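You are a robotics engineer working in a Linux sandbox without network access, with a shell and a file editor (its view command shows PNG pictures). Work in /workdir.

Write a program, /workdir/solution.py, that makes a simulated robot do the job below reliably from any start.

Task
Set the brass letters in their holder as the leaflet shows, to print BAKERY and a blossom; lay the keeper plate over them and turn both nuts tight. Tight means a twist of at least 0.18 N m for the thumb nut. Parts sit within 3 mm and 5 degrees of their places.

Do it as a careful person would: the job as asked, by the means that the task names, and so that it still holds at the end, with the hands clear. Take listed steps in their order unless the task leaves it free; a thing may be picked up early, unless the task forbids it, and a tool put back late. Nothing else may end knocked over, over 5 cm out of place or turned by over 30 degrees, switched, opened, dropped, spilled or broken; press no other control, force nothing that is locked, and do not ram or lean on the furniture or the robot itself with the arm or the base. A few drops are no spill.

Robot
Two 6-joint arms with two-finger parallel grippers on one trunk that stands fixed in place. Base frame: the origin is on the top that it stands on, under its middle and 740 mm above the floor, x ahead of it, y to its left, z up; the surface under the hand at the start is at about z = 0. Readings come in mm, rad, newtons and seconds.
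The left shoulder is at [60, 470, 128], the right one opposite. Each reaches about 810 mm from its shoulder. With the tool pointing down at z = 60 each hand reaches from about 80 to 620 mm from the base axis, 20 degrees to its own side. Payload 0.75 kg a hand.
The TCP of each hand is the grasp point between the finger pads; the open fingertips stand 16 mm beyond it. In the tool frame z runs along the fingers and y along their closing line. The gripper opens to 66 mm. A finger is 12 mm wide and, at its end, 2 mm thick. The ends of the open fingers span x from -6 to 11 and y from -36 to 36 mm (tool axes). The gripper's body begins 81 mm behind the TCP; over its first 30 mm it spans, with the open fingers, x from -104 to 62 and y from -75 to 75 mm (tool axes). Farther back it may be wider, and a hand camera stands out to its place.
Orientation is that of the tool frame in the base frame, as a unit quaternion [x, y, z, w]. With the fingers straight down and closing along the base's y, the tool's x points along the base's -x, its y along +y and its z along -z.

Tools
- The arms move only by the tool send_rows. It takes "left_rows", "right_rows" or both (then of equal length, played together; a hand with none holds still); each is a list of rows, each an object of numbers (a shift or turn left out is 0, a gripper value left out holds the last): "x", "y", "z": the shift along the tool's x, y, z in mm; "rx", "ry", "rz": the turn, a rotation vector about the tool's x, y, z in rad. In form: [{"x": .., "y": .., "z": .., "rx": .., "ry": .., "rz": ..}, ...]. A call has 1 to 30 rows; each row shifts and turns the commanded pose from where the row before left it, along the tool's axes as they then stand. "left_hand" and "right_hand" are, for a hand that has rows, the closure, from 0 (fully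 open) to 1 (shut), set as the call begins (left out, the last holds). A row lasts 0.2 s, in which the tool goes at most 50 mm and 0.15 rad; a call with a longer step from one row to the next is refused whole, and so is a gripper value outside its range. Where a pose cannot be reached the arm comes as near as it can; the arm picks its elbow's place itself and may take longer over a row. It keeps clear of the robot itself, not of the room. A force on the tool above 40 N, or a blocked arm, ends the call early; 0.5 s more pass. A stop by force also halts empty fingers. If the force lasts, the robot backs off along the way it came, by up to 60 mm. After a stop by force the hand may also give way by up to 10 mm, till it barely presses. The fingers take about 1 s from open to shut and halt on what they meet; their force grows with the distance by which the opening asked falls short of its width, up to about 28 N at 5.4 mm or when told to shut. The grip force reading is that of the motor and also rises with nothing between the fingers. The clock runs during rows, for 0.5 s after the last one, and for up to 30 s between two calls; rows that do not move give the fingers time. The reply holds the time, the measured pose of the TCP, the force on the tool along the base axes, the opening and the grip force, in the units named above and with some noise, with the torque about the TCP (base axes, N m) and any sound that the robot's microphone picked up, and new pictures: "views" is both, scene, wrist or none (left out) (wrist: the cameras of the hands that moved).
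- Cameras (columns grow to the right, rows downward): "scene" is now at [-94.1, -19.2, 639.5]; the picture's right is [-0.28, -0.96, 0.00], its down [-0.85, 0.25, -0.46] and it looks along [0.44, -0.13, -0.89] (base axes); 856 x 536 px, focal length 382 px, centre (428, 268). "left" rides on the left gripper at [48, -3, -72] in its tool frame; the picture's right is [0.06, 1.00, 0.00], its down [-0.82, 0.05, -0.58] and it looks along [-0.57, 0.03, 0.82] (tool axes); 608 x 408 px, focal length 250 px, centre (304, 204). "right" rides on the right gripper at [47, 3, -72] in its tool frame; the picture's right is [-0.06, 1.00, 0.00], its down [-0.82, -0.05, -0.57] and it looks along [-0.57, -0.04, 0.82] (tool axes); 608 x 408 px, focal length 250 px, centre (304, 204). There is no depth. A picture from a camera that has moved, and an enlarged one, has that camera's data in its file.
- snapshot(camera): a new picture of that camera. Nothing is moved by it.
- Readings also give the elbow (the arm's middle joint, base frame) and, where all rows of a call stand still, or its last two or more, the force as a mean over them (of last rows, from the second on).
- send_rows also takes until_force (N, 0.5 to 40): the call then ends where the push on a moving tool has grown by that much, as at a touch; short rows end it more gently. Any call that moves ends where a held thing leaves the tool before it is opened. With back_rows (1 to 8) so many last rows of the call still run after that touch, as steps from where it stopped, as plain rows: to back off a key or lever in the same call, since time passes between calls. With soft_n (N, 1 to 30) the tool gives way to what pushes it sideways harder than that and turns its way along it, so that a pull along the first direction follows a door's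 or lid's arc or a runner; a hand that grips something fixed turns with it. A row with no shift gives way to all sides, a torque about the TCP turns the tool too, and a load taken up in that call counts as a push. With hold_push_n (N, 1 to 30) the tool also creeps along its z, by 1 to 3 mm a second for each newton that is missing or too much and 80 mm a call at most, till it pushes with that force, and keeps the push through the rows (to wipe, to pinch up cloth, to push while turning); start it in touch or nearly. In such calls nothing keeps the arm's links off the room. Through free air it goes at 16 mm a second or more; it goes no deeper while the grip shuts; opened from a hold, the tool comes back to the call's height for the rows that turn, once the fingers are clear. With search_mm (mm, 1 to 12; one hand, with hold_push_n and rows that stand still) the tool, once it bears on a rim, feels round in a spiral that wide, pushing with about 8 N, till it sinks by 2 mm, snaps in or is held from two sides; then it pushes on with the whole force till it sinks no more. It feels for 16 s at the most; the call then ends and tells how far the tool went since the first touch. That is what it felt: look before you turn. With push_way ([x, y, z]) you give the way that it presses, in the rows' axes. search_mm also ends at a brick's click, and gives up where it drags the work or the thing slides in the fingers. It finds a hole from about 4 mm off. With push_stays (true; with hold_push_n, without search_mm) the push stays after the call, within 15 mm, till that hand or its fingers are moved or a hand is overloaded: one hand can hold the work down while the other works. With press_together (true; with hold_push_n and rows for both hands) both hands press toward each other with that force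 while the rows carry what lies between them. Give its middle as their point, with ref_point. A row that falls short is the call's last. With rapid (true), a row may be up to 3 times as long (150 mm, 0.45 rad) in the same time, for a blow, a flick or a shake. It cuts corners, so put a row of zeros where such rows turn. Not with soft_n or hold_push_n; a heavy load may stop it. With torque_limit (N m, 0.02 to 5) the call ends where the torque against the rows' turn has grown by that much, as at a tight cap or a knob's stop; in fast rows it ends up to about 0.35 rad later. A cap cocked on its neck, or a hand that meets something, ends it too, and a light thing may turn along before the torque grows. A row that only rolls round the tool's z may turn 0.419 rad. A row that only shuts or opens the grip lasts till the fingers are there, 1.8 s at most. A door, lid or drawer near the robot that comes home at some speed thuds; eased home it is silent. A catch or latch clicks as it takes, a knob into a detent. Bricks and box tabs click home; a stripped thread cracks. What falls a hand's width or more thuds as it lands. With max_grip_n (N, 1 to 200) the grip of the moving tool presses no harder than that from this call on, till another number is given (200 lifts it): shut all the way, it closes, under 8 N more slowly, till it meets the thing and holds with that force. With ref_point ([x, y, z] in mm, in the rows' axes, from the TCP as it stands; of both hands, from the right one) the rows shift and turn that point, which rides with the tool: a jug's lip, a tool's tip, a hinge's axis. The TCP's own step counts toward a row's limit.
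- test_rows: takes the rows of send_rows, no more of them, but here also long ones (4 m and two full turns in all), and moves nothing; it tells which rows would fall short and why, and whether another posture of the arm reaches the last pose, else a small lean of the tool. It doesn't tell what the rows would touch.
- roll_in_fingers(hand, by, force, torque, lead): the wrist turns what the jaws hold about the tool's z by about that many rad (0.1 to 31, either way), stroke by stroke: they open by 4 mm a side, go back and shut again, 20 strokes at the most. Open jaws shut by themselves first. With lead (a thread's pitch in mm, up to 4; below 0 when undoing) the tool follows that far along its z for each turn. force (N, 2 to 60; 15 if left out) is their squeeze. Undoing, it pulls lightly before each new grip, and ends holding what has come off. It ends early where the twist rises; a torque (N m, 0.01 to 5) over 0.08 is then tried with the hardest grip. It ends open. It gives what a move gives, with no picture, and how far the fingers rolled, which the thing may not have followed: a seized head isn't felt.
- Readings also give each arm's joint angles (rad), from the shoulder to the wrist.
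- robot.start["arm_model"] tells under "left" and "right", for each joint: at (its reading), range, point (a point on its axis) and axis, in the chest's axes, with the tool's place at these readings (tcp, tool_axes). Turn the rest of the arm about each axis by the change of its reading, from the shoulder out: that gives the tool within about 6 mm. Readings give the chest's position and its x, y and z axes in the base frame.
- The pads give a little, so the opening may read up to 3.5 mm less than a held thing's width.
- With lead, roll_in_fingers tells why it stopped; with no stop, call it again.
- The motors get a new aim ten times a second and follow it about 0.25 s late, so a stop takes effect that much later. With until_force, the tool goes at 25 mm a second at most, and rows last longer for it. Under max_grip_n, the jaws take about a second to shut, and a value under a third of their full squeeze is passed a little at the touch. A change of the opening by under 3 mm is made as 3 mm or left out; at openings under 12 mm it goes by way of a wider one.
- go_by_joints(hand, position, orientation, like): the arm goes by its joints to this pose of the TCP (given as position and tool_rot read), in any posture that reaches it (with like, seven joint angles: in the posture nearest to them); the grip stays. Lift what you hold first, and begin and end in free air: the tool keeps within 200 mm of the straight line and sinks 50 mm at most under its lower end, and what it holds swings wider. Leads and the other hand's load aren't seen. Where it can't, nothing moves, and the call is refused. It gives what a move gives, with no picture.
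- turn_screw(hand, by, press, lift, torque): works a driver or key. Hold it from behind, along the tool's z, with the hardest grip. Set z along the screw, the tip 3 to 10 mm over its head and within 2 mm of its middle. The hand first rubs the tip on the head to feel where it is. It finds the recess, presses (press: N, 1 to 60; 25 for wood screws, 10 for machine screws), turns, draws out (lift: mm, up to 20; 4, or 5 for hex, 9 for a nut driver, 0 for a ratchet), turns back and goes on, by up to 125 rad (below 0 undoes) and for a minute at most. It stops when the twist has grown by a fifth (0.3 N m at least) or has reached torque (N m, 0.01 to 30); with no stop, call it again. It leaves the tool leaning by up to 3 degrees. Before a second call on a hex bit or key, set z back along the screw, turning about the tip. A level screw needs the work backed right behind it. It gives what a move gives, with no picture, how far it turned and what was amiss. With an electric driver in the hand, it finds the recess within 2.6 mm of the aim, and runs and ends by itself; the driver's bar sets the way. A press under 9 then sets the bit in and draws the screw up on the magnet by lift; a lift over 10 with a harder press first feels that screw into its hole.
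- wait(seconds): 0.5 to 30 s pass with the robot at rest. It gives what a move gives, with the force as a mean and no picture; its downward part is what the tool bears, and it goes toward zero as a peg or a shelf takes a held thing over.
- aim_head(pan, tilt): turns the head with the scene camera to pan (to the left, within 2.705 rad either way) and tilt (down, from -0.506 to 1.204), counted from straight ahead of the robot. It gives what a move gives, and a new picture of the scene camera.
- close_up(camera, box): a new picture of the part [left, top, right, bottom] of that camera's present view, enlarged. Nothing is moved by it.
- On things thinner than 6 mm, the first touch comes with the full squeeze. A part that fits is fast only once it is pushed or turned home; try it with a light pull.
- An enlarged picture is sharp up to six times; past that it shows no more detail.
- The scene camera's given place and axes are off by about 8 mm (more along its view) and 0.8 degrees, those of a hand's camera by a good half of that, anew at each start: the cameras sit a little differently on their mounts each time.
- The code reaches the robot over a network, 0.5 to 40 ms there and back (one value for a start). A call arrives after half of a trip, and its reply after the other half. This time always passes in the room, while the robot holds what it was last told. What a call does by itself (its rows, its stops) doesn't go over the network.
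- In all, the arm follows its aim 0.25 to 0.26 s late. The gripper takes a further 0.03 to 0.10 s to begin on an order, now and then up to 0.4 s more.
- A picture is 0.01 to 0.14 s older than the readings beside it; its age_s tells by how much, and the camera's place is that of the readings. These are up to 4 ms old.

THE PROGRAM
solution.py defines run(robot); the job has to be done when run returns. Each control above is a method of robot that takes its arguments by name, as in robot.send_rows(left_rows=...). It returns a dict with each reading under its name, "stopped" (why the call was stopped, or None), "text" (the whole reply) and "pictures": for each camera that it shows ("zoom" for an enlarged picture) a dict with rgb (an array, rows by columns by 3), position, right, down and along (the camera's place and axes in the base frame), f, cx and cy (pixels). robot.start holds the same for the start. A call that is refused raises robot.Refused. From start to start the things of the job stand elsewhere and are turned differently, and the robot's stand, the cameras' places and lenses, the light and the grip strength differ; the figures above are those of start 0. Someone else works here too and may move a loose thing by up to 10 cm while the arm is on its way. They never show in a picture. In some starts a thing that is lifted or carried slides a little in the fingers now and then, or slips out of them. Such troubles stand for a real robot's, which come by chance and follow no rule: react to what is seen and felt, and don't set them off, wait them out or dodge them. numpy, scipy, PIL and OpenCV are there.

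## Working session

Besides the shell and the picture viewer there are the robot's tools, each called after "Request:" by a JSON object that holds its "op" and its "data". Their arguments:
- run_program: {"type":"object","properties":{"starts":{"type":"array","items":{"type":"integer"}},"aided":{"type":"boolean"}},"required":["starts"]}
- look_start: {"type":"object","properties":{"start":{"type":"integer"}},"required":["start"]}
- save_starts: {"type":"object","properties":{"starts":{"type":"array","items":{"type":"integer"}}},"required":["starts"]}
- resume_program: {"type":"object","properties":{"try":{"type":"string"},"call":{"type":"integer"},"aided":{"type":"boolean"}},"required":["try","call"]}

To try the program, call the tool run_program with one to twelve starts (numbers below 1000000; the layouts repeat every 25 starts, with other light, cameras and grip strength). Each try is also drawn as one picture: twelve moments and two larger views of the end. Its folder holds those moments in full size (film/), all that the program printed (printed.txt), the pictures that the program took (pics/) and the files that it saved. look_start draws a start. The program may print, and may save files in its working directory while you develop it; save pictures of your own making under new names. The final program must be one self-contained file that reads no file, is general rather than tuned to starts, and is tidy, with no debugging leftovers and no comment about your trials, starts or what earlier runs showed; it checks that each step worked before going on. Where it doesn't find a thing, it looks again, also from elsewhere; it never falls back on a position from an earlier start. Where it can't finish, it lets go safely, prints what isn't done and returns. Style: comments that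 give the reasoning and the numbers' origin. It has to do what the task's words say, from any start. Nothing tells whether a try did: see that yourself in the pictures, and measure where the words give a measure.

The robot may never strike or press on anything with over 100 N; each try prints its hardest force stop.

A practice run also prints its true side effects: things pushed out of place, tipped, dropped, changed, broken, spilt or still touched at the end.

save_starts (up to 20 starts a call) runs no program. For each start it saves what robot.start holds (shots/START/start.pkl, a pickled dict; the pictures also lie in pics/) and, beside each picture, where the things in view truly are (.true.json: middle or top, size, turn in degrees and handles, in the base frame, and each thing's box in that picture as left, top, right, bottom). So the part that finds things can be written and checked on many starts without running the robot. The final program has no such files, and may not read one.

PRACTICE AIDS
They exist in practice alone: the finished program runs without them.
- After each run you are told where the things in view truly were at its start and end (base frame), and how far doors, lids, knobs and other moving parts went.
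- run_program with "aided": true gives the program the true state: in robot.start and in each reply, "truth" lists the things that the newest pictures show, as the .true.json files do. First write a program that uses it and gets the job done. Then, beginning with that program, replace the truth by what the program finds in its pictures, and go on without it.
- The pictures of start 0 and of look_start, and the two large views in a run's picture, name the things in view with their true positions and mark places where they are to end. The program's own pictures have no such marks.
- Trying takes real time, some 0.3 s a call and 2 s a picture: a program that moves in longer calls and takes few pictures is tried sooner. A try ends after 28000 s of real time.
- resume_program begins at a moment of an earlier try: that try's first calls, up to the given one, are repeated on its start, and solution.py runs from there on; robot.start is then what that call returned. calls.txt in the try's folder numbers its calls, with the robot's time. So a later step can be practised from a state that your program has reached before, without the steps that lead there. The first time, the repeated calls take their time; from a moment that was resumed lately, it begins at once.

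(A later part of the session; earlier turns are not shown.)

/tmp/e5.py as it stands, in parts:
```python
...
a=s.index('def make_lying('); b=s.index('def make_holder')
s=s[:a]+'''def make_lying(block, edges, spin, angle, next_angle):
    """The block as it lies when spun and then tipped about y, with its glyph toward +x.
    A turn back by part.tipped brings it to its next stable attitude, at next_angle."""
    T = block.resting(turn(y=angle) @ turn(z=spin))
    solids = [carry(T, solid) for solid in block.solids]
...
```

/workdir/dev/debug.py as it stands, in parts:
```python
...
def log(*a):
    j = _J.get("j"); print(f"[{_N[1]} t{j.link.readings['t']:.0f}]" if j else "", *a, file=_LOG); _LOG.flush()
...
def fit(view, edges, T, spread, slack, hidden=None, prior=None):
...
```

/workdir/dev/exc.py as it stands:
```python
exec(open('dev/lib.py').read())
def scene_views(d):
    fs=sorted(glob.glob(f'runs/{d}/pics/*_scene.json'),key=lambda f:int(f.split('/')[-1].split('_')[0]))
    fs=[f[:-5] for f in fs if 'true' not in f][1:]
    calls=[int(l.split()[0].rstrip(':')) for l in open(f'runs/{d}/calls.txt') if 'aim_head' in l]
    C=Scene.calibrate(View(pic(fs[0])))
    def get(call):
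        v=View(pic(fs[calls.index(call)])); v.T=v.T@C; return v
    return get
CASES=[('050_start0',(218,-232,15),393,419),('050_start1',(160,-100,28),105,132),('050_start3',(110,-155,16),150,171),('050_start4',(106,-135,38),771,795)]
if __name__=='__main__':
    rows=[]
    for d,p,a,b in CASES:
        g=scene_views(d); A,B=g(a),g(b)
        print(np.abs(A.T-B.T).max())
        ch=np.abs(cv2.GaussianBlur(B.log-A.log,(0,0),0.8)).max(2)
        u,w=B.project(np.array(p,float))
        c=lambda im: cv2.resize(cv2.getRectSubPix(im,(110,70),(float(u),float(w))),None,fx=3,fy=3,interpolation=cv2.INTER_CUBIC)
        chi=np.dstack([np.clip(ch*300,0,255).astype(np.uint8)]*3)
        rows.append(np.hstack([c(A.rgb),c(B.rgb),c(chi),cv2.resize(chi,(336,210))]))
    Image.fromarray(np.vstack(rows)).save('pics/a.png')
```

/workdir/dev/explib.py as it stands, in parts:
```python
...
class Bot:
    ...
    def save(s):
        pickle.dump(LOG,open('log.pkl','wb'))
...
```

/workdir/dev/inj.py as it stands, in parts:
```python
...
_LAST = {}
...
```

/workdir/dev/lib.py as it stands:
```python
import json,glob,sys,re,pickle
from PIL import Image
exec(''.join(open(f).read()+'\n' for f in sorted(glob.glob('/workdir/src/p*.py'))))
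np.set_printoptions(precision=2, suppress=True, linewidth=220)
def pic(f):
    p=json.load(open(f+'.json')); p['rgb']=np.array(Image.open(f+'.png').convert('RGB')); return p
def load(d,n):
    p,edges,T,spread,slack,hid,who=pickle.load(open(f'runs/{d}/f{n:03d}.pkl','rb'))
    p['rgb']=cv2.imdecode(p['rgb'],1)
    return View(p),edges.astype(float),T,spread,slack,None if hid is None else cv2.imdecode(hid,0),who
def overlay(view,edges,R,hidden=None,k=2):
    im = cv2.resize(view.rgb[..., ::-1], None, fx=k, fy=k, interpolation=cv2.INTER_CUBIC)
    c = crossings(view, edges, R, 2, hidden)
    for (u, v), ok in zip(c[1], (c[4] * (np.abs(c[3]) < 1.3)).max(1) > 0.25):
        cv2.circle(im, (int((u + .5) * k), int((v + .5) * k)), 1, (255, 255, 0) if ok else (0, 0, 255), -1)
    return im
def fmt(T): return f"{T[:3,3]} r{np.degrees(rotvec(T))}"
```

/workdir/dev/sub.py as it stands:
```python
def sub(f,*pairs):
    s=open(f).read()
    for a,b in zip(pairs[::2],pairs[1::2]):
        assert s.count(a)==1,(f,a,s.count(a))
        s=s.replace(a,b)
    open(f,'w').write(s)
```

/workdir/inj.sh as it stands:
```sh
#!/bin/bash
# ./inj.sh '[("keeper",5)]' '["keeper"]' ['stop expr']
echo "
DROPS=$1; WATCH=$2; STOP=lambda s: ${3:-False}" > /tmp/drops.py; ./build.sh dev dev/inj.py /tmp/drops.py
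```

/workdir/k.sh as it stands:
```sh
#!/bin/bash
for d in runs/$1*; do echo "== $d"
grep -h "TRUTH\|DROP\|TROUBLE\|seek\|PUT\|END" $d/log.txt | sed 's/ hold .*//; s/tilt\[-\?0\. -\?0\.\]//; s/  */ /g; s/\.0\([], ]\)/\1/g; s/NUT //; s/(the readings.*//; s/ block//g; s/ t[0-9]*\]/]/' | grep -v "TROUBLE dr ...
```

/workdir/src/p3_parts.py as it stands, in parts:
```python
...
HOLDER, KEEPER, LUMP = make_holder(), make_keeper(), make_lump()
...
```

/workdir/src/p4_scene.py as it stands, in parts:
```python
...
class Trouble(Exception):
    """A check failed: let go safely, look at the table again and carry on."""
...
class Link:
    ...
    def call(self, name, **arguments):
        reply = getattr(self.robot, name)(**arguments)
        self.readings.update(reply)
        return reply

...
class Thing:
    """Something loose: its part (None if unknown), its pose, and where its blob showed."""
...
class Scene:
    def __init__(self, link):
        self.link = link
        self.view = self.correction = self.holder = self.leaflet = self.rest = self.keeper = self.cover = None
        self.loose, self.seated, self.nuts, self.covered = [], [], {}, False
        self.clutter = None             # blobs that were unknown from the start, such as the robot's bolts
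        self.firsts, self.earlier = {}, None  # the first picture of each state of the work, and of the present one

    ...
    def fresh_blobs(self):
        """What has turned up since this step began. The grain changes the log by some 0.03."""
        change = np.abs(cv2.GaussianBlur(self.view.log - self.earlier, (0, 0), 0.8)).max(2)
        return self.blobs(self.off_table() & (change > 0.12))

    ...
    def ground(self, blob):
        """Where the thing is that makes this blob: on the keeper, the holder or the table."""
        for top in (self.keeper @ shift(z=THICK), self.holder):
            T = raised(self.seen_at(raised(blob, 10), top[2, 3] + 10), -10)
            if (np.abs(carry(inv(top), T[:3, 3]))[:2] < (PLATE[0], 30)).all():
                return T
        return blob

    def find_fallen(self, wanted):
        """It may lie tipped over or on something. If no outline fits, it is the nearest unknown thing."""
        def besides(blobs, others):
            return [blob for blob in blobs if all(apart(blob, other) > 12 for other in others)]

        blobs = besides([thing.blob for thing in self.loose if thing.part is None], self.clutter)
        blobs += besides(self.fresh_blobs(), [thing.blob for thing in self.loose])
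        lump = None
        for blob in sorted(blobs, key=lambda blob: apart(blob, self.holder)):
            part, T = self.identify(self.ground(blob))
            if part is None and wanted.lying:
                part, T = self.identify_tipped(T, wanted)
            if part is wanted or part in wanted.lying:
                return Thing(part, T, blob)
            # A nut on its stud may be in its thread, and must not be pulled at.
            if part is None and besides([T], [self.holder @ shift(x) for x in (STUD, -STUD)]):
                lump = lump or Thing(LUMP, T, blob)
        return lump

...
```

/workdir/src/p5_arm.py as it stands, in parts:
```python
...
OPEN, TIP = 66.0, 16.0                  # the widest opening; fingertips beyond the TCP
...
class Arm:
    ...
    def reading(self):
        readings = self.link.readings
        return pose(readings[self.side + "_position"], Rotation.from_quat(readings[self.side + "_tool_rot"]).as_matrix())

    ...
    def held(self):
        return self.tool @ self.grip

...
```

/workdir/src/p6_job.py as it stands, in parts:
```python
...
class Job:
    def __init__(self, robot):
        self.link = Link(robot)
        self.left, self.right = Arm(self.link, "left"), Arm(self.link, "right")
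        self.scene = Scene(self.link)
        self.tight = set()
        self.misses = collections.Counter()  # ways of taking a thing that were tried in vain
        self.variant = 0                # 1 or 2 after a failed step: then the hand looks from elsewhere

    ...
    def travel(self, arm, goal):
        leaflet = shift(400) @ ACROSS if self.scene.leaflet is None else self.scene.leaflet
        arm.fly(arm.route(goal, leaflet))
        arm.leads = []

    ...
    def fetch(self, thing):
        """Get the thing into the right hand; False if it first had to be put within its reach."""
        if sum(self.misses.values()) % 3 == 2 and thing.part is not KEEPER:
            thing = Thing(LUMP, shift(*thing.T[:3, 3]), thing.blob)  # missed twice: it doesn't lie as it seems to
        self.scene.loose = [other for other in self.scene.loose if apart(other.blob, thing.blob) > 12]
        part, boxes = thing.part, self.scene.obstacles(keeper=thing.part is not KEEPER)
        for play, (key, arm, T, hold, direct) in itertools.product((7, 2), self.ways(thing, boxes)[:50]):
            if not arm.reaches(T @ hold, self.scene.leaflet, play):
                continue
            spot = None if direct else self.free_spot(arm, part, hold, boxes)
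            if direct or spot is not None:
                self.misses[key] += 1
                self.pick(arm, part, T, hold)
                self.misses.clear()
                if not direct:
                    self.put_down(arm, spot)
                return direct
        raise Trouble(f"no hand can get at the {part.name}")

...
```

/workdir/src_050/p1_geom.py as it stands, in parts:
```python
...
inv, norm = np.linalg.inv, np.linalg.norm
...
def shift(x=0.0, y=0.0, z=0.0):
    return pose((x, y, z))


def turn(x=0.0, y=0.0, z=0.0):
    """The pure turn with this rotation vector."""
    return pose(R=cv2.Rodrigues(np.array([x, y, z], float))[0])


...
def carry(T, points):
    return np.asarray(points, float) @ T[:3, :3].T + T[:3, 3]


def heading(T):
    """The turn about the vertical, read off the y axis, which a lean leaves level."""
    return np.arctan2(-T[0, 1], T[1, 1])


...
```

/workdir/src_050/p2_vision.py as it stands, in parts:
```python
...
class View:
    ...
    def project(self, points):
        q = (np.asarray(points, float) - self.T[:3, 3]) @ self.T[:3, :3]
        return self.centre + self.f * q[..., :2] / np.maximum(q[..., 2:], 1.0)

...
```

```bash
cd /workdir && cat > /tmp/v.py <<'E'
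exec(open('dev/exc.py').read().split("if __name__")[0])
g=scene_views('050_start0'); ims=[]
for c in (393,419):
    v=g(c); im=v.rgb.copy()
    for p in ((-73,-342,10),(49,-530,10)):
        cv2.circle(im,tuple(v.project(np.array(p,float)).astype(int)),14,(255,0,0),1)
    ims.append(im[200:,450:])
Image.fromarray(np.hstack(ims)).save('pics/a.png')
E
python3 /tmp/v.py
```

```text
(no output)
```

View /workdir/pics/a.png

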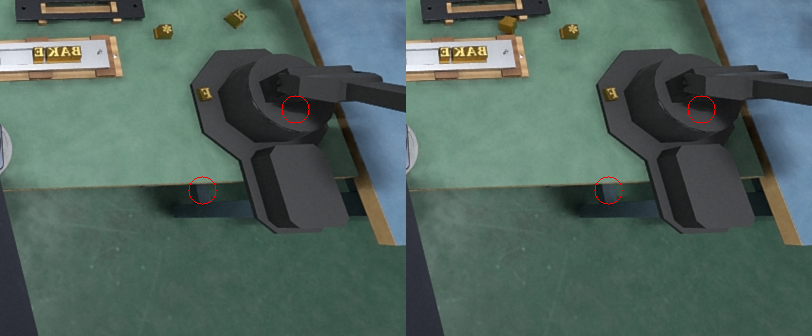

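```bash
cd /workdir && cat > /tmp/e.py <<'E'
exec(open('dev/sub.py').read())
sub('src/p4_scene.py',
'''        blobs = besides([thing.blob for thing in self.loose if thing.part is None], self.clutter)
        blobs += besides(self.fresh_blobs(), [thing.blob for thing in self.loose])
        lump = None
        for blob in sorted(blobs, key=''','''        blobs = [thing.blob for thing in self.loose if thing.part is None]
        blobs += besides(self.fresh_blobs(), [thing.blob for thing in self.loose])
        lump = None
        for blob in sorted(besides(blobs, self.clutter), key=''',
"such as the robot's bolts","such as a table leg")
E
python3 /tmp/e.py; cat >> dev/inj.py <<'E'

_approach = Job.approach
AIMED = []
def _iapproach(self, arm, place):
    if AIMED and AIMED[0] == arm.load.name:
        import random
        AIMED.pop(0); rng = random.Random(int(self.link.readings["t"] * 10) + SEED)
        base = self.scene.keeper if rng.random() < 0.3 else self.scene.holder
        at = shift(*carry(base, (rng.uniform(-110, 110), rng.uniform(-50, 50), 0))[:2], rng.uniform(48, 62)) @ turn(z=heading(self.scene.holder) + rng.uniform(-.6, .6))
        self.travel(arm, at @ inv(arm.grip))
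        _LAST["name"] = "@" + arm.load.name.lower() + " "
        log(f"NUT DROP {arm.load.name} at {arm.held[:3,3]} in holder {carry(inv(self.scene.holder), arm.held[:3,3])[:2]}")
        self.link.call("send_rows", **{arm.side + "_rows": [{}] * 3, arm.side + "_hand": float(1 - (arm.opening + 6) / OPEN)})
        arm.aim = arm.reading(); arm.load = None
        raise Trouble("dropped")
    return _approach(self, arm, place)
Job.approach = _iapproach
E
./inj.sh '[]; SEED=1; AIMED=["B","A","K","E","R","Y","blossom","nut","nut"]' '[]'
```

```text
1672 lines
```

Request:
{"op": "run_program", "data": {"starts": [0,1,3,4], "aided": true}}

```text
start 0: the program ran to its end; ended at 2589 s after 1689 calls; force stops 0; side effects: none; picture: runs/051_start0/film.png
truly, at the start (base frame, mm): letter b block middle [324.0, 171.0, 12.0], turned 20.0 degrees; letter a block middle [-9.0, -131.0, 12.0], turned 118.0 degrees; letter k block middle [179.0, 214.0, 12.0], turned -90.0 degrees; letter e block middle [277.0, 20.0, 12.0], turned -103.0 degrees; letter r block middle [223.0, -477.0, 12.0], turned 126.0 degrees; letter y block middle [154.0, 119.0, 12.0], turned -99.0 degrees; blossom block middle [201.0, -341.0, 12.0], turned -2.0 degrees; keeper plate middle [255.0, -193.0, 17.0], turned -91.0 degrees; thumb nut middle [101.0, 333.0, 5.0], turned 2.0 degrees; thumb nut middle [288.0, -357.0, 5.0], turned 45.0 degrees; leaflet middle [478.0, -164.0, 133.0], turned -102.0 degrees; keeper rest middle [255.0, -193.0, 7.0], turned -91.0 degrees; type holder middle [160.0, -110.0, 20.0], turned -90.0 degrees; letter p block middle [70.0, 80.0, 12.0], turned -86.0 degrees; letter f block middle [80.0, -380.0, 12.0], turned -85.0 degrees; gold foil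 reel middle [560.0, -440.0, 50.0], turned 90.0 degrees
truly, at the end (base frame, mm): letter b block middle [159.0, -171.0, 26.0], turned -90.0 degrees; letter a block middle [159.0, -152.0, 26.0], turned -90.0 degrees; letter k block middle [159.0, -131.0, 26.0], turned -90.0 degrees; letter e block middle [159.0, -112.0, 26.0], turned -90.0 degrees; letter r block middle [159.0, -93.0, 26.0], turned -90.0 degrees; letter y block middle [159.0, -74.0, 26.0], turned -90.0 degrees; blossom block middle [159.0, -54.0, 26.0], turned -90.0 degrees; keeper plate middle [159.0, -112.0, 24.0], turned -90.0 degrees; thumb nut middle [101.0, 333.0, 5.0], turned 2.0 degrees; thumb nut middle [159.0, -213.0, 32.0], turned -157.0 degrees; cake slice blank right side middle [218.0, 642.0, 1.0], turned to -0.0 degrees (shut 90.0, open 0.0); letter f block middle [80.0, -380.0, 12.0], turned -85.0 degrees; cake slice blank right ear middle [109.0, 610.0, 1.0], turned to -0.0 degrees (shut 107.0, open 0.0); cake slice blank middle [208.0, 700.0, 1.0], turned -90.0 degrees; silver foil reel middle [540.0, -520.0, 30.0], turned 90.0 degrees; gold foil reel middle [560.0, -440.0, 50.0], turned 90.0 degrees
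truly, parts that move: cake slice blank right side turns from 90 (shut) to 0 (open) degrees: -0 at the start, -0 to -0 on the way, -0 at the end; cake slice blank right ear turns from 107 (shut) to 0 (open) degrees: -0 at the start, -0 to -0 on the way, -0 at the end
Trying again: dropped.
Trying again: dropped.
Trying again: dropped.
Trying again: dropped.
Trying again: dropped.
Trying again: the fingers missed the Y.
Trying again: dropped.
Trying again: dropped.
Trying again: dropped.
Trying again: dropped.
Trying again: the nut has tilted in the fingers.
Trying again: the nut doesn't catch its thread.
Trying again: the hand's camera doesn't make out the holder.
Trying again: the nut doesn't catch its thread.
Trying again: the nut doesn't catch its thread.
Trying again: the stud's tip is not in sight.
Trying again: the nut doesn't come down.
Not done: tighten the right nut, tighten the left nut

start 1: the program ran to its end; ended at 957 s after 783 calls; force stops 0; side effects: none; picture: runs/051_start1/film.png
truly, at the start (base frame, mm): letter b block middle [1.0, 225.0, 12.0], turned 58.0 degrees; letter a block middle [2.0, -267.0, 12.0], turned -73.0 degrees; letter k block middle [346.0, -64.0, 12.0], turned 157.0 degrees; letter e block middle [350.0, 97.0, 12.0], turned 94.0 degrees; letter r block middle [164.0, -327.0, 12.0], turned -45.0 degrees; letter y block middle [123.0, 190.0, 12.0], turned 86.0 degrees; blossom block middle [275.0, -308.0, 12.0], turned 35.0 degrees; keeper plate middle [274.0, -88.0, 17.0], turned -81.0 degrees; thumb nut middle [151.0, 353.0, 5.0], turned -163.0 degrees; thumb nut middle [71.0, -137.0, 5.0], turned -128.0 degrees; leaflet middle [508.0, -93.0, 133.0], turned -93.0 degrees; keeper rest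 middle [274.0, -88.0, 7.0], turned -81.0 degrees; type holder middle [160.0, -110.0, 20.0], turned -90.0 degrees; letter p block middle [70.0, 80.0, 12.0], turned -86.0 degrees; gold foil reel middle [560.0, -440.0, 50.0], turned 90.0 degrees; letter f block middle [80.0, -380.0, 12.0], turned -85.0 degrees
truly, at the end (base frame, mm): letter b block middle [160.0, -170.0, 26.0], turned -90.0 degrees; letter a block middle [38.0, -44.0, 10.0], turned 169.0 degrees; letter k block middle [346.0, -64.0, 12.0], turned 157.0 degrees; letter e block middle [350.0, 97.0, 12.0], turned 94.0 degrees; letter r block middle [164.0, -327.0, 12.0], turned -45.0 degrees; letter y block middle [123.0, 190.0, 12.0], turned 86.0 degrees; blossom block middle [275.0, -308.0, 12.0], turned 35.0 degrees; keeper plate middle [278.0, -87.0, 17.0], turned -81.0 degrees; thumb nut middle [151.0, 353.0, 5.0], turned -163.0 degrees; thumb nut middle [71.0, -137.0, 5.0], turned -128.0 degrees; cake slice blank right side middle [217.0, 643.0, 1.0], turned to -0.0 degrees (shut 90.0, open 0.0); letter f block middle [80.0, -380.0, 12.0], turned -85.0 degrees; cake slice blank right ear middle [109.0, 610.0, 1.0], turned to -0.0 degrees (shut 107.0, open 0.0); cake slice blank middle [207.0, 700.0, 1.0], turned -90.0 degrees; silver foil reel middle [540.0, -520.0, 30.0], turned 90.0 degrees; gold foil reel middle [560.0, -440.0, 50.0], turned 90.0 degrees
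truly, parts that move: cake slice blank right side turns from 90 (shut) to 0 (open) degrees: -0 at the start, -0 to -0 on the way, -0 at the end; cake slice blank right ear turns from 107 (shut) to 0 (open) degrees: -0 at the start, -0 to -0 on the way, -0 at the end
Trying again: dropped.
Trying again: dropped.
Trying again: the right arm can't reach there.
Trying again: no hand can get at the A.
Trying again: the right arm can't reach there.
Trying again: the right arm can't reach there.
Trying again: no hand can get at the fallen part.
Trying again: no hand can get at the fallen part.
Trying again: no hand can get at the fallen part.
Trying again: no hand can get at the A.
Trying again: no hand can get at the fallen part.
Trying again: no hand can get at the fallen part.
Trying again: no hand can get at the fallen part.
Not done: set the A, set the K, set the E, set the R, set the Y, set the blossom, lay the keeper on, tighten the right nut, tighten the left nut

start 3: the program ran to its end; ended at 1084 s after 665 calls; force stops 0; side effects: none; picture: runs/051_start3/film.png
truly, at the start (base frame, mm): letter b block middle [119.0, 116.0, 12.0], turned 108.0 degrees; letter a block middle [3.0, -226.0, 12.0], turned 71.0 degrees; letter k block middle [22.0, 157.0, 12.0], turned 43.0 degrees; letter e block middle [-11.0, 82.0, 12.0], turned -155.0 degrees; letter r block middle [327.0, -312.0, 12.0], turned -68.0 degrees; letter y block middle [172.0, 279.0, 12.0], turned -60.0 degrees; blossom block middle [29.0, -117.0, 12.0], turned -109.0 degrees; keeper plate middle [278.0, -21.0, 17.0], turned -74.0 degrees; thumb nut middle [241.0, 178.0, 5.0], turned -80.0 degrees; thumb nut middle [245.0, -207.0, 5.0], turned -68.0 degrees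; leaflet middle [490.0, -179.0, 133.0], turned -84.0 degrees; keeper rest middle [278.0, -21.0, 7.0], turned -74.0 degrees; type holder middle [160.0, -110.0, 20.0], turned -90.0 degrees; letter p block middle [70.0, 80.0, 12.0], turned -86.0 degrees; letter f block middle [80.0, -380.0, 12.0], turned -85.0 degrees; gold foil reel middle [560.0, -440.0, 50.0], turned 90.0 degrees
truly, at the end (base frame, mm): letter b block middle [160.0, -171.0, 26.0], turned -90.0 degrees; letter a block middle [159.0, -152.0, 26.0], turned -90.0 degrees; letter k block middle [159.0, -131.0, 26.0], turned -90.0 degrees; letter e block middle [159.0, -112.0, 26.0], turned -90.0 degrees; letter r block middle [159.0, -93.0, 26.0], turned -90.0 degrees; letter y block middle [307.0, -56.0, 31.0], turned -105.0 degrees; blossom block middle [29.0, -117.0, 12.0], turned -109.0 degrees; keeper plate middle [278.0, -21.0, 17.0], turned -74.0 degrees; thumb nut middle [241.0, 178.0, 5.0], turned -80.0 degrees; thumb nut middle [245.0, -207.0, 5.0], turned -68.0 degrees; cake slice blank right side middle [217.0, 643.0, 1.0], turned to -0.0 degrees (shut 90.0, open 0.0); letter f block middle [80.0, -380.0, 12.0], turned -85.0 degrees; cake slice blank right ear middle [109.0, 610.0, 1.0], turned to -0.0 degrees (shut 107.0, open 0.0); cake slice blank middle [207.0, 700.0, 1.0], turned -90.0 degrees; silver foil reel middle [540.0, -520.0, 30.0], turned 90.0 degrees; gold foil reel middle [560.0, -440.0, 50.0], turned 90.0 degrees
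truly, parts that move: cake slice blank right side turns from 90 (shut) to 0 (open) degrees: -0 at the start, -0 to -0 on the way, -0 at the end; cake slice blank right ear turns from 107 (shut) to 0 (open) degrees: -0 at the start, -0 to -0 on the way, -0 at the end
Trying again: dropped.
Trying again: dropped.
Trying again: the right arm can't reach there.
Trying again: dropped.
Trying again: dropped.
Trying again: dropped.
Trying again: dropped.
Trying again: no hand can get at the Y.
Trying again: no hand can get at the Y.
Trying again: no hand can get at the Y.
Trying again: no hand can get at the Y.
Trying again: no hand can get at the Y.
Trying again: no hand can get at the Y.
Trying again: no hand can get at the Y.
Trying again: no hand can get at the Y.
Trying again: no hand can get at the Y.
Trying again: no hand can get at the Y.
Not done: set the Y, set the blossom, lay the keeper on, tighten the right nut, tighten the left nut

start 4: the program ran to its end; ended at 522 s after 237 calls; force stops 0; side effects: none; picture: runs/051_start4/film.png
truly, at the start (base frame, mm): letter b block middle [64.0, 183.0, 12.0], turned 141.0 degrees; letter a block middle [285.0, -376.0, 12.0], turned -165.0 degrees; letter k block middle [6.0, 84.0, 12.0], turned 52.0 degrees; letter e block middle [-66.0, 266.0, 12.0], turned 14.0 degrees; letter r block middle [208.0, -307.0, 12.0], turned 176.0 degrees; letter y block middle [232.0, 182.0, 12.0], turned 156.0 degrees; blossom block middle [46.0, -255.0, 12.0], turned -167.0 degrees; keeper plate middle [225.0, -60.0, 17.0], turned -90.0 degrees; thumb nut middle [187.0, 93.0, 5.0], turned -57.0 degrees; thumb nut middle [285.0, -46.0, 5.0], turned -77.0 degrees; leaflet middle [440.0, -61.0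, 133.0], turned -96.0 degrees; keeper rest middle [225.0, -60.0, 7.0], turned -90.0 degrees; gold foil reel middle [510.0, -390.0, 50.0], turned 90.0 degrees; silver foil reel middle [490.0, -470.0, 30.0], turned 90.0 degrees; type holder middle [110.0, -60.0, 20.0], turned -90.0 degrees; letter p block middle [20.0, 130.0, 12.0], turned -86.0 degrees
truly, at the end (base frame, mm): letter b block middle [285.0, -88.0, 13.0], turned 84.0 degrees; letter a block middle [285.0, -376.0, 12.0], turned -165.0 degrees; letter k block middle [6.0, 84.0, 12.0], turned 52.0 degrees; letter e block middle [-66.0, 266.0, 12.0], turned 14.0 degrees; letter r block middle [208.0, -307.0, 12.0], turned 176.0 degrees; letter y block middle [232.0, 182.0, 12.0], turned 156.0 degrees; blossom block middle [46.0, -255.0, 12.0], turned -167.0 degrees; keeper plate middle [240.0, -59.0, 17.0], turned -93.0 degrees; thumb nut middle [187.0, 93.0, 5.0], turned -57.0 degrees; thumb nut middle [285.0, -46.0, 5.0], turned -77.0 degrees; silver foil reel middle [490.0, -470.0, 30.0], turned 90.0 degrees; gold foil reel middle [510.0, -390.0, 50.0], turned 90.0 degrees; cake slice blank right side middle [167.0, 693.0, 1.0], turned to -0.0 degrees (shut 90.0, open 0.0); letter f block middle [30.0, -330.0, 12.0], turned -85.0 degrees; brown slice lid middle [257.0, -759.0, 16.0], turned -170.0 degrees; cake slice blank right ear middle [59.0, 660.0, 1.0], turned to -0.0 degrees (shut 107.0, open 0.0)
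truly, parts that move: cake slice blank right side turns from 90 (shut) to 0 (open) degrees: -0 at the start, -0 to -0 on the way, -0 at the end; cake slice blank right ear turns from 107 (shut) to 0 (open) degrees: -0 at the start, -0 to -0 on the way, -0 at the end
Trying again: dropped.
Trying again: no hand can get at the B.
Trying again: no hand can get at the B.
Trying again: no hand can get at the B.
Trying again: the B is not where it was.
Trying again: no hand can get at the B.
Trying again: no hand can get at the B.
Trying again: no hand can get at the B.
Trying again: the B is not where it was.
Not done: set the B, set the A, set the K, set the E, set the R, set the Y, set the blossom, lay the keeper on, tighten the right nut, tighten the left nut
```

```bash
cd /workdir; ./k.sh 051 200 110 | grep -v "seek [A-Za-z]* None" | awk '/^==/{n=0} {n++; if(n<=44) print}' | grep -v "PUT left" | cut -c1-105 | head -110
```

```text
== runs/051_start0
[66] DROP B at [149.8 -51.4 50. ] in holder [-58.8 -10.4]
[71] TRUTH [149, -45, 33] y-87 t0
[75] seek fallen B B tipped 0.00 [149.3 -45. 21. ] h-86.7 tilt[ 0. -0.]
[115] DROP A at [ 300. -155.6 56.7] in holder [ 44.6 140.4]
[120] TRUTH [301, -153, 12] y-101 t0
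[137] PUT right [ 60. -150. 0.] h-90 
[226] DROP K at [110.9 -19.9 49.3] in holder [-90.9 -48.9]
[231] TRUTH [65, 48, 12] y83 t0
[311] DROP E at [ 122.8 -191. 56.8] in holder [ 80.1 -36.8]
[316] TRUTH [63, -205, 9] y-114 t90
[321] seek fallen E E tipped 1.57 [ 61.8 -203.5 -0. ] h112.8 tilt[-0. 0.]
[336] PUT right [ 75. -150. 0.] h180 
[354] seek fallen E E tipped 1.57 [ 72.7 -149. -0. ] h-179.7 
[367] PUT right [216.7 -30. 12.6] h180 tilt[ 0. 54.4]
[419] DROP R at [160.5 -28.4 58.9] in holder [-82.7 1.1]
[424] TRUTH [159, -23, 33] y-109 t0
[427] seek fallen R R tipped 0.00 [158.9 -23. 21. ] h-108.8 
[533] TROUBLE the fingers missed the Y
[557] DROP Y at [166.6 -82.1 51.8] in holder [-27.9 6.9]
[562] TRUTH [156, -60, 26] y177 t94
[570] seek fallen Y fallen part tipped 0.00 [159.8 -61.9 21. ] h-0 
[607] PUT right [270. -30. 0.] h-90 
[624] seek fallen Y Y tipped 1.57 [268.6 -26.1 0. ] h103.8 
[696] DROP blossom at [ 124.4 -181.4 61. ] in holder [ 71.5 -35.2]
[701] TRUTH [70, -140, 10] y-86 t90
[707] seek fallen blossom blossom tipped 1.57 [ 69. -141.5 0. ] h-128.3 
[720] PUT right [215.4 -30. 12.6] h180 tilt[ 0. 54.4]
[817] DROP nut at [ 169. -151.2 59.3] in holder [42. 9.4]
[822] TRUTH [101, 333, 5] y2 t0; [210, -145, 8] y-162 t165
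[827] seek fallen nut fallen part tipped 0.00 [ 215. -146. 0.] h-0 
[838] PUT right [240. -45. 0.] h-0 
[865] DROP nut at [ 167.9 -125.1 51.7] in holder [16. 8.4]
[870] TRUTH [101, 333, 5] y2 t0; [254, -117, 5] y46 t180
[874] seek fallen nut nut tipped 0.00 [ 254.7 -117.4 0. ] h-0.7 
[887] PUT right [240. -45. 0.] h180 
[1030] TROUBLE the nut has tilted in the fingers
[1031] PUT right source
[1157] TROUBLE the nut doesn't catch its thread
== runs/051_start1
[72] DROP B at [ 199.2 -118.9 46.4] in holder [ 8.7 38.8]
[77] TRUTH [234, -95, 9] y-64 t90
[84] seek fallen B B tipped 1.57 [235.5 -97.4 -0. ] h-65.1 tilt[ 0. -0.]
[98] PUT right [ 60. -210. 0.] h180 
[119] seek fallen B B tipped 1.57 [ 57.8 -209.7 -0. ] h175.3 
[137] PUT right [ 83.5 -210. 12.6] h-0 tilt[ 0. -54.4]
[201] DROP A at [122.8 -70. 55.1] in holder [-40.3 -37.5]
[206] TRUTH [38, -44, 10] y169 t90
[212] seek fallen A fallen part tipped 0.00 [ 43. -48. 0.] h-0 
[264] TROUBLE the right arm can't reach there
[277] seek fallen A A tipped 1.57 [ 37.4 -43.1 -0. ] h125.4 tilt[ 0. -0.]
[277] TROUBLE no hand can get at the A
[290] seek fallen A fallen part tipped 0.00 [ 43. -48. 0.] h-0 
[343] TROUBLE the right arm can't reach there
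[357] seek fallen A fallen part tipped 0.00 [ 43. -48. 0.] h-0 
[427] seek fallen A fallen part tipped 0.00 [ 261. -160. 0.] h-0 
[471] TROUBLE no hand can get at the fallen part
[485] seek fallen A fallen part tipped 0.00 [ 43. -48. 0.] h-0 
[546] seek fallen A fallen part tipped 0.00 [ 43. -48. 0.] h-0 
[604] seek fallen A A tipped 1.57 [ 37.5 -43.1 -0. ] h125.5 tilt[ 0. -0.]
[604] TROUBLE no hand can get at the A
[613] seek fallen A fallen part tipped 0.00 [ 43. -48. 0.] h-0 
[661] TROUBLE no hand can get at the fallen part
[674] seek fallen A fallen part tipped 0.00 [ 43. -48. 0.] h-0 
[733] seek fallen A fallen part tipped 0.00 [ 43. -48. 0.] h-0 
[783] END cpu 605.424556973
== runs/051_start3
[68] DROP B at [237.3 26. 46.8] in holder [-136.1 77.2]
[73] TRUTH [174, 54, 12] y-143 t180
[79] seek fallen B B tipped 1.33 [174.1 54.2 -0. ] h-52.8 tilt[ 0. -0.]
[95] PUT right [ 248.2 -105. 7.8] h-0 tilt[ 0. -48.2]
[111] seek fallen B B tipped 1.81 [ 234.2 -108.3 -0. ] h-1.9 tilt[ 0. -0.]
[128] PUT right [ 252.1 -105. 16. ] h-0 tilt[ 0. -57.2]
[187] DROP A at [229.9 67.7 56.4] in holder [-178.4 70. ]
[190] TROUBLE the right arm can't reach there
[194] TRUTH [220, 32, 10] y15 t90
[200] seek fallen A A tipped 1.57 [218.4 32. -0. ] h-158.9 tilt[ 0. -0.]
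[213] PUT right [ 249.4 -105. 12.6] h-0 tilt[ 0. -54.4]
[308] DROP K at [275.6 -1.7 42.1] in holder [-109. 115.7]
[313] TRUTH [272, 1, 31] y-108 t0
[317] seek fallen K K tipped 0.00 [273.1 1.5 19. ] h-108.5 
[390] DROP E at [203.3 -88.4 49.9] in holder [-22.5 43.3]
[395] TRUTH [244, -62, 9] y-134 t90
[401] seek fallen E E tipped 1.57 [243.4 -63.1 -0. ] h-139.6 
[414] PUT right [ 248.3 -105. 12.6] h-0 tilt[ 0. -54.4]
[468] DROP R at [ 116.8 -166.3 55.3] in holder [ 55.4 -43.2]
[473] TRUTH [103, -123, 12] y94 t180
[480] seek fallen R R tipped 1.33 [ 102.3 -123.3 -0. ] h-176.6 tilt[ 0. -0.]
[494] PUT right [ 248.2 -105. 7.8] h-0 tilt[ 0. -48.2]
[511] seek fallen R R tipped 1.81 [ 235.3 -108.7 -0. ] h1.2 tilt[ 0. -0.]
[527] PUT right [ 252.1 -105. 16. ] h-0 tilt[ 0. -57.2]
[610] DROP Y at [307.7 -58.8 54. ] in holder [-51.8 147.8]
[615] TRUTH [307, -56, 31] y-105 t0
[619] TROUBLE no hand can get at the Y
[665] END cpu 258.472074104
== runs/051_start4
[67] DROP B at [145.7 -55.5 48.8] in holder [-4.6 35.6]
[72] TRUTH [200, -17, 13] y82 t172
[78] seek fallen B B tipped 1.33 [199.6 -16.8 -0. ] h-6.7 tilt[-0. 0.]
[78] TROUBLE no hand can get at the B
[85] seek fallen B B tipped 1.33 [199.5 -16.8 0. ] h173.3 tilt[-0. 0.]
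[91] seek fallen B B tipped 1.33 [199.5 -16.8 0. ] h173.2 tilt[-0. 0.]
[97] seek fallen B B tipped 1.33 [199.5 -17.5 0. ] h170 
[104] TROUBLE the B is not where it was
[110] seek fallen B B tipped 1.33 [199.5 -16.8 0. ] h173.4 tilt[-0. 0.]
[110] TROUBLE no hand can get at the B
[116] seek fallen B B tipped 1.33 [199.5 -16.8 0. ] h173.5 
[123] seek fallen B B tipped 1.33 [199.5 -16.8 0. ] h173.3 tilt[-0. 0.]
[129] seek fallen B B tipped 1.33 [199.5 -17.5 0. ] h170.1 
[178] seek fallen B B tipped 1.33 [315.2 73. 0. ] h-2.5 tilt[-0. 0.]
```

```bash
cd /workdir && grep -n "catch\|TROUBLE\|tip \|PICK\|opening 0.0" runs/051_start0/log.txt | awk -F'[][ ]' '$2>=815' | sed 's/^[0-9]*://' | cut -c1-90 | awk '{k=$0; sub(/^\[[^]]*\] /,"",k); if(k!=p) print; p=k}' | head -70 | cut -c1-80 | paste - - | cut -c1-170; grep "roll " runs/051_start0/log.txt | tail -4 | cut -c1-120; ls runs/051_start0/pics | wc -l; grep "fit[0-9]* sight " runs/051_start0/log.txt | awk -F'[][ ]' '$2>=875 && $2<=1000' | cut -c1-60
```

```text
[818 t1320] TROUBLE dropped	[830 t1329] PICK right fallen part [ 215. -146.    0.] h180.0 tilt[0. 0.] hold [
[837 t1353]  opening 0.0 -> 24.1 f27.8	[854 t1379] PICK right nut [243.8 -44.9   0. ] h-90.7 tilt[-0. -0.] hold [-1.5  
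[862 t1397]  opening 0.0 -> 24.1 f27.8	[866 t1402] TROUBLE dropped
[877 t1412] PICK right nut [ 254.7 -117.4    0. ] h-15.7 tilt[-0. -0.] hold [-8.	[885 t1435]  opening 0.0 -> 24.8 f28.4
[901 t1457] PICK right nut [241.9 -45.8   0. ] h-90.4 tilt[-0. -0.] hold [-1.5  	[909 t1477]  opening 0.0 -> 24.8 f28.4
[918 t1485] NUT tip [103.7   0.1  13.1]	[926 t1495] NUT catch False
[1030 t1610] TROUBLE the nut has tilted in the fingers	[1046 t1632] PICK right nut [240.6 -46.7   0. ] h-89.4 tilt[-0. -0.] hold [-1.5 
[1056 t1653]  opening 0.0 -> 24.5 f28.0	[1065 t1662] NUT tip [102.8  -1.   13.1]
[1078 t1676] NUT catch False	[1157 t1765] TROUBLE the nut doesn't catch its thread
[1177 t1792] PICK right nut [240.3 -43.8   0. ] h-90.0 tilt[-0. -0.] hold [-1.5 	[1185 t1811]  opening 0.0 -> 24.1 f28.4
[1193 t1820] TROUBLE the hand's camera doesn't make out the holder	[1213 t1846] PICK right nut [238.3 -44.9   0. ] h-90.8 tilt[-0. -0.] hold [-1.5 
[1223 t1867]  opening 0.0 -> 24.1 f28.4	[1232 t1875] NUT tip [103.4   0.1  13.1]
[1248 t1893] NUT catch False	[1311 t1966] TROUBLE the nut doesn't catch its thread
[1331 t1993] PICK right nut [239.6 -44.3   0. ] h-90.1 tilt[-0. -0.] hold [-1.5 	[1341 t2014]  opening 0.0 -> 24.1 f28.2
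[1350 t2022] NUT tip [102.7  -0.2  13.1]	[1359 t2032] NUT catch False
[1431 t2114] TROUBLE the nut doesn't catch its thread	[1451 t2142] PICK right nut [238.3 -44.7   0. ] h-90.4 tilt[-0. -0.] hold [-1.5 
[1461 t2163]  opening 0.0 -> 24.1 f28.3	[1470 t2172] TROUBLE the stud's tip is not in sight
[1490 t2198] PICK right nut [238.2 -44.5   0. ] h-90.0 tilt[-0. -0.] hold [-1.5 	[1500 t2219]  opening 0.0 -> 24.1 f28.1
[1509 t2228] NUT tip [103.8   0.   13.1]	[1519 t2238] NUT catch False
[1539 t2261] NUT catch True	[1554 t2292]  opening 0.0 -> 24.8 f28.1
[1568 t2321]  opening 0.0 -> 24.5 f28.0	[1588 t2368]  opening 0.0 -> 24.8 f28.3
[1594 t2385]  opening 0.0 -> 24.8 f28.1	[1608 t2413]  opening 0.0 -> 24.5 f28.1
[1614 t2432]  opening 0.0 -> 24.1 f28.1	[1620 t2449]  opening 0.0 -> 24.5 f28.1
[1634 t2477]  opening 0.0 -> 24.8 f27.8	[1648 t2505]  opening 0.0 -> 24.8 f28.6
[1666 t2536]  opening 0.0 -> 24.8 f27.2	[1672 t2552]  opening 0.0 -> 24.1 f27.7
[1687 t2579] TROUBLE the nut doesn't come down	
[1667 t2544]   roll 5.41 False [ 159.5 -217.7   46. ] M[ 2. -9. 10.]
[1669 t2549]   roll -5.39 False [ 157.9 -219.4   45.3] M[-1. -1. -6.]
[1673 t2560]   roll 5.40 False [ 159.8 -218.1   45. ] M[ 8. -7. 12.]
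[1675 t2566]   roll -5.39 False [ 158.9 -219.7   43.9] M[-3.  6. -7.]
1146
[881 t1428]   fit154 sight q0.88 d [0. 0. 0.] r[ 0.1 -0.1 -0
[883 t1431]   fit155 sight q0.88 d [ 0.4 -0.1  0.1] r[ 0.2 -
[905 t1471]   fit157 sight q0.88 d [ 0.  -0.   0.1] r[-0.1 -
[907 t1474]   fit158 sight q0.94 d [-0.1  0.   0. ] r[ 0.1 -
```

```bash
cd /workdir && cat ov.py | head -20; grep "fit[0-9]* \(sight\|check_grip\) " runs/051_start0/log.txt | awk -F'[][ ]' '$2>=850 && $2<=925' | cut -c1-44 | paste - - -
```

```text
import sys,glob
from PIL import Image
d=sorted(glob.glob(f'runs/{sys.argv[1]}*'))[-1]
box=None
ns=sys.argv[2:]
crop=(0,0,1216,816)
if ',' in ns[0]: crop=tuple(map(int,ns[0].split(','))); ns=ns[1:]
ims=[Image.open(f'{d}/f{int(n):03d}.jpg').crop(crop) for n in ns]
w,h=ims[0].size; cols=min(len(ims),max(2,1300//w)); rows=-(-len(ims)//cols); k=min(1,1400/(cols*w))
im=Image.new('RGB',(w*cols,h*rows))
for i,x in enumerate(ims): im.paste(x,((i%cols)*w,(i//cols)*h))
im.resize((int(im.width*k),int(im.height*k)),Image.LANCZOS).save('pics/a.png')
[858 t1391]   fit151 sight q0.92 d [0.1 0.  	[860 t1394]   fit152 sight q0.95 d [ 0.1  0.	[864 t1399]   fit153 check_grip q0.93 d [-0.
[881 t1428]   fit154 sight q0.88 d [0. 0. 0.	[883 t1431]   fit155 sight q0.88 d [ 0.4 -0.	[887 t1436]   fit156 check_grip q0.60 d [ 1.
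[905 t1471]   fit157 sight q0.88 d [ 0.  -0.	[907 t1474]   fit158 sight q0.94 d [-0.1  0.	[911 t1478]   fit159 check_grip q0.91 d [ 0.
[915 t1483]   fit160 check_grip q0.89 d [ 0.	[917 t1485]   fit162 check_grip q0.99 d [-0.	[920 t1488]   fit164 check_grip q0.96 d [0. 
```

```bash
cd /workdir && cat > /tmp/v.py <<'E'
exec(open('dev/lib.py').read())
ims=[]
for n in (151,152,153,157,158,159):
    v,e,T,*_=load('051_start0',n); u,w=v.project(carry(T,(0,0,6)))
    ims.append(cv2.resize(cv2.getRectSubPix(v.rgb,(240,220),(float(u),float(w))),None,fx=1.5,fy=1.5,interpolation=cv2.INTER_CUBIC))
Image.fromarray(np.vstack([np.hstack(ims[:3]),np.hstack(ims[3:])])).save('pics/a.png')
E
python3 /tmp/v.py
```

```text
(no output)
```

View /workdir/pics/a.png

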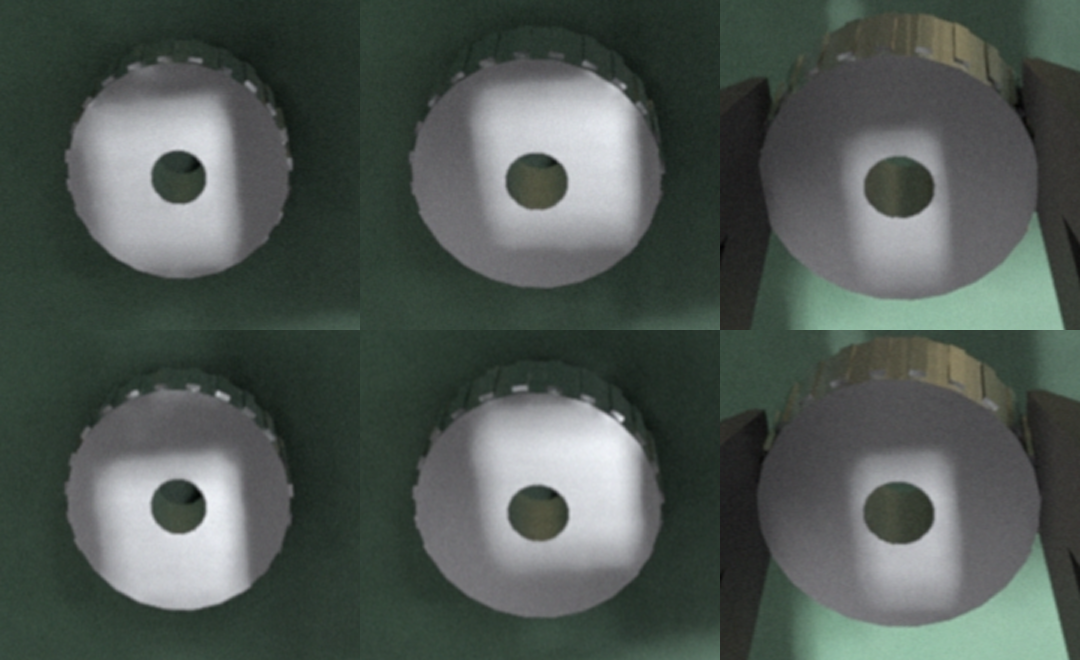

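```bash
cd /workdir && grep "fit[0-9]* \(sight\|check_grip\) " runs/051_start0/log.txt | awk -F'[][ ]' '$2>=795 && $2<=820' | cut -c1-44 | paste - - -; cat > /tmp/v.py <<'E'
exec(open('dev/lib.py').read())
import re
ns=[int(m[2]) for l in open('runs/051_start0/log.txt') if (m:=re.match(r'\[(\d+) .*fit(\d+) (sight|check_grip) ',l)) and 795<=int(m[1])<=820][-3:]
ims=[]
for n in (*ns,157,158,159):
    v,e,T,*_=load('051_start0',n); u,w=v.project(carry(T,(0,0,6)))
    ims.append(cv2.resize(cv2.getRectSubPix(v.rgb,(240,220),(float(u),float(w))),None,fx=1.5,fy=1.5,interpolation=cv2.INTER_CUBIC))
Image.fromarray(np.vstack([np.hstack(ims[:3]),np.hstack(ims[3:])])).save('pics/a.png')
E
python3 /tmp/v.py
```

```text
[808 t1305]   fit147 sight q0.89 d [-0.   0.	[810 t1308]   fit148 sight q0.89 d [ 0.3  0.	[812 t1310]   fit149 sight q0.90 d [-0.  -0.
[816 t1314]   fit150 check_grip q0.81 d [ 0.		
```

View /workdir/pics/a.png

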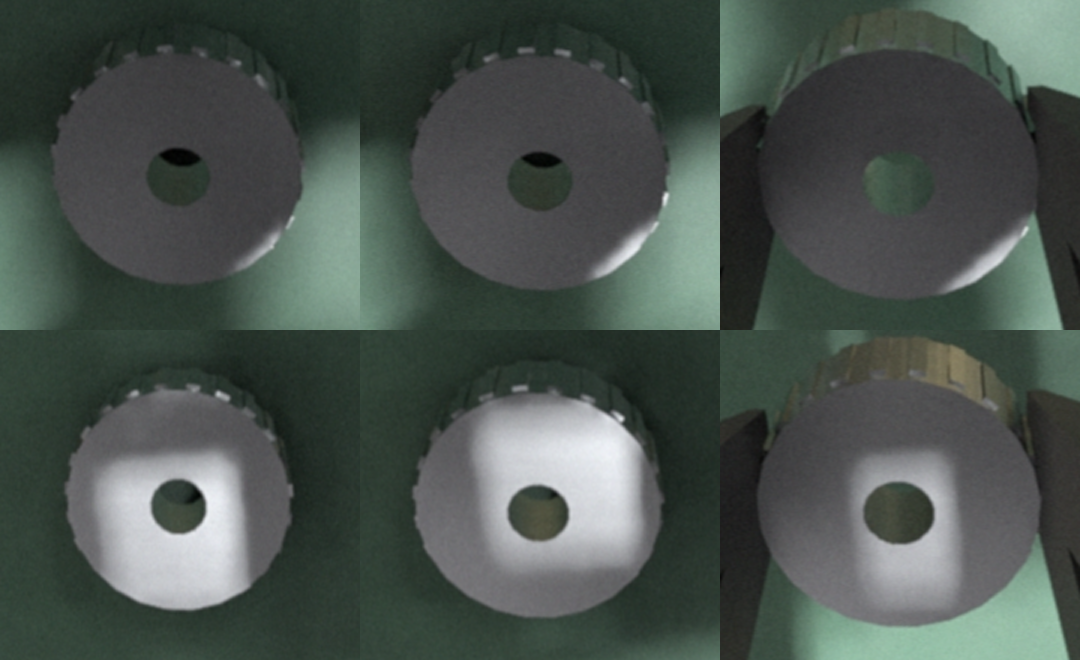

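```bash
cd /workdir && cat > /tmp/e.py <<'E'
exec(open('dev/sub.py').read())
sub('src/p6_job.py',
'''        if sum(self.misses.values()) % 3 == 2 and thing.part is not KEEPER:
            thing = Thing(LUMP, shift(*thing.T[:3, 3]), thing.blob)  # missed twice: it doesn't lie as it seems to
''','''        self.misses["all"] += 1
        if self.misses["all"] % 3 == 0 and thing.part is not KEEPER:
            # Missed twice: it doesn't lie as it seems to.
            thing = Thing(LUMP, self.scene.ground(thing.blob), thing.blob)
''',
'''# ways of taking a thing that were tried in vain''','''# vain tries to take a thing: "all", and by the way of taking it''')
E
python3 /tmp/e.py && ./build.sh dev && cat brief.py
```

```text
1607 lines
import sys,glob,re
for d in sorted(glob.glob(f'runs/{sys.argv[1]}*')):
    L=open(d+'/log.txt').read().split('\n'); out=[]; last=''; n=0; seated=''; qs=[]
    for l in L:
        m=re.match(r'\[(\d+) t(\d+)\] *(.*)',l)
        if not m:
            if l: out.append(l)
            continue
        c,t,x=m.groups()
        if x.startswith('PICK'): w=x.split(); out.append(f'|{c} {w[1][0].upper()}:{w[2][:3]}'); n=0
        elif x.startswith('settle'): n+=1
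        elif x.startswith('PUT'): out.append('put')
        elif x.startswith('opening 0'): out.append(f's{n}'); n=0
        elif x.startswith('level') and 'load' in x: last=x.split('load')[1]
        elif x.startswith('DOWN'): out.append(f's{n}'+re.sub(r'\s+',' ',x[4:]).replace('[ ','[')); n=0
        elif x.startswith('TROUBLE') or x.startswith('reply') and '-r' in sys.argv: out.append(f'<<{c} {x[:150]}>>')
        elif x.startswith('NUT'): out.append(x)
        elif x.startswith('seated'): seated=x
        elif x.startswith('END'): out.append(f'END t{t} c{c} {x[4:12]}')
    print(d[5:],' '.join(out)); 
    if '-s' in sys.argv: print('  ',seated)
```

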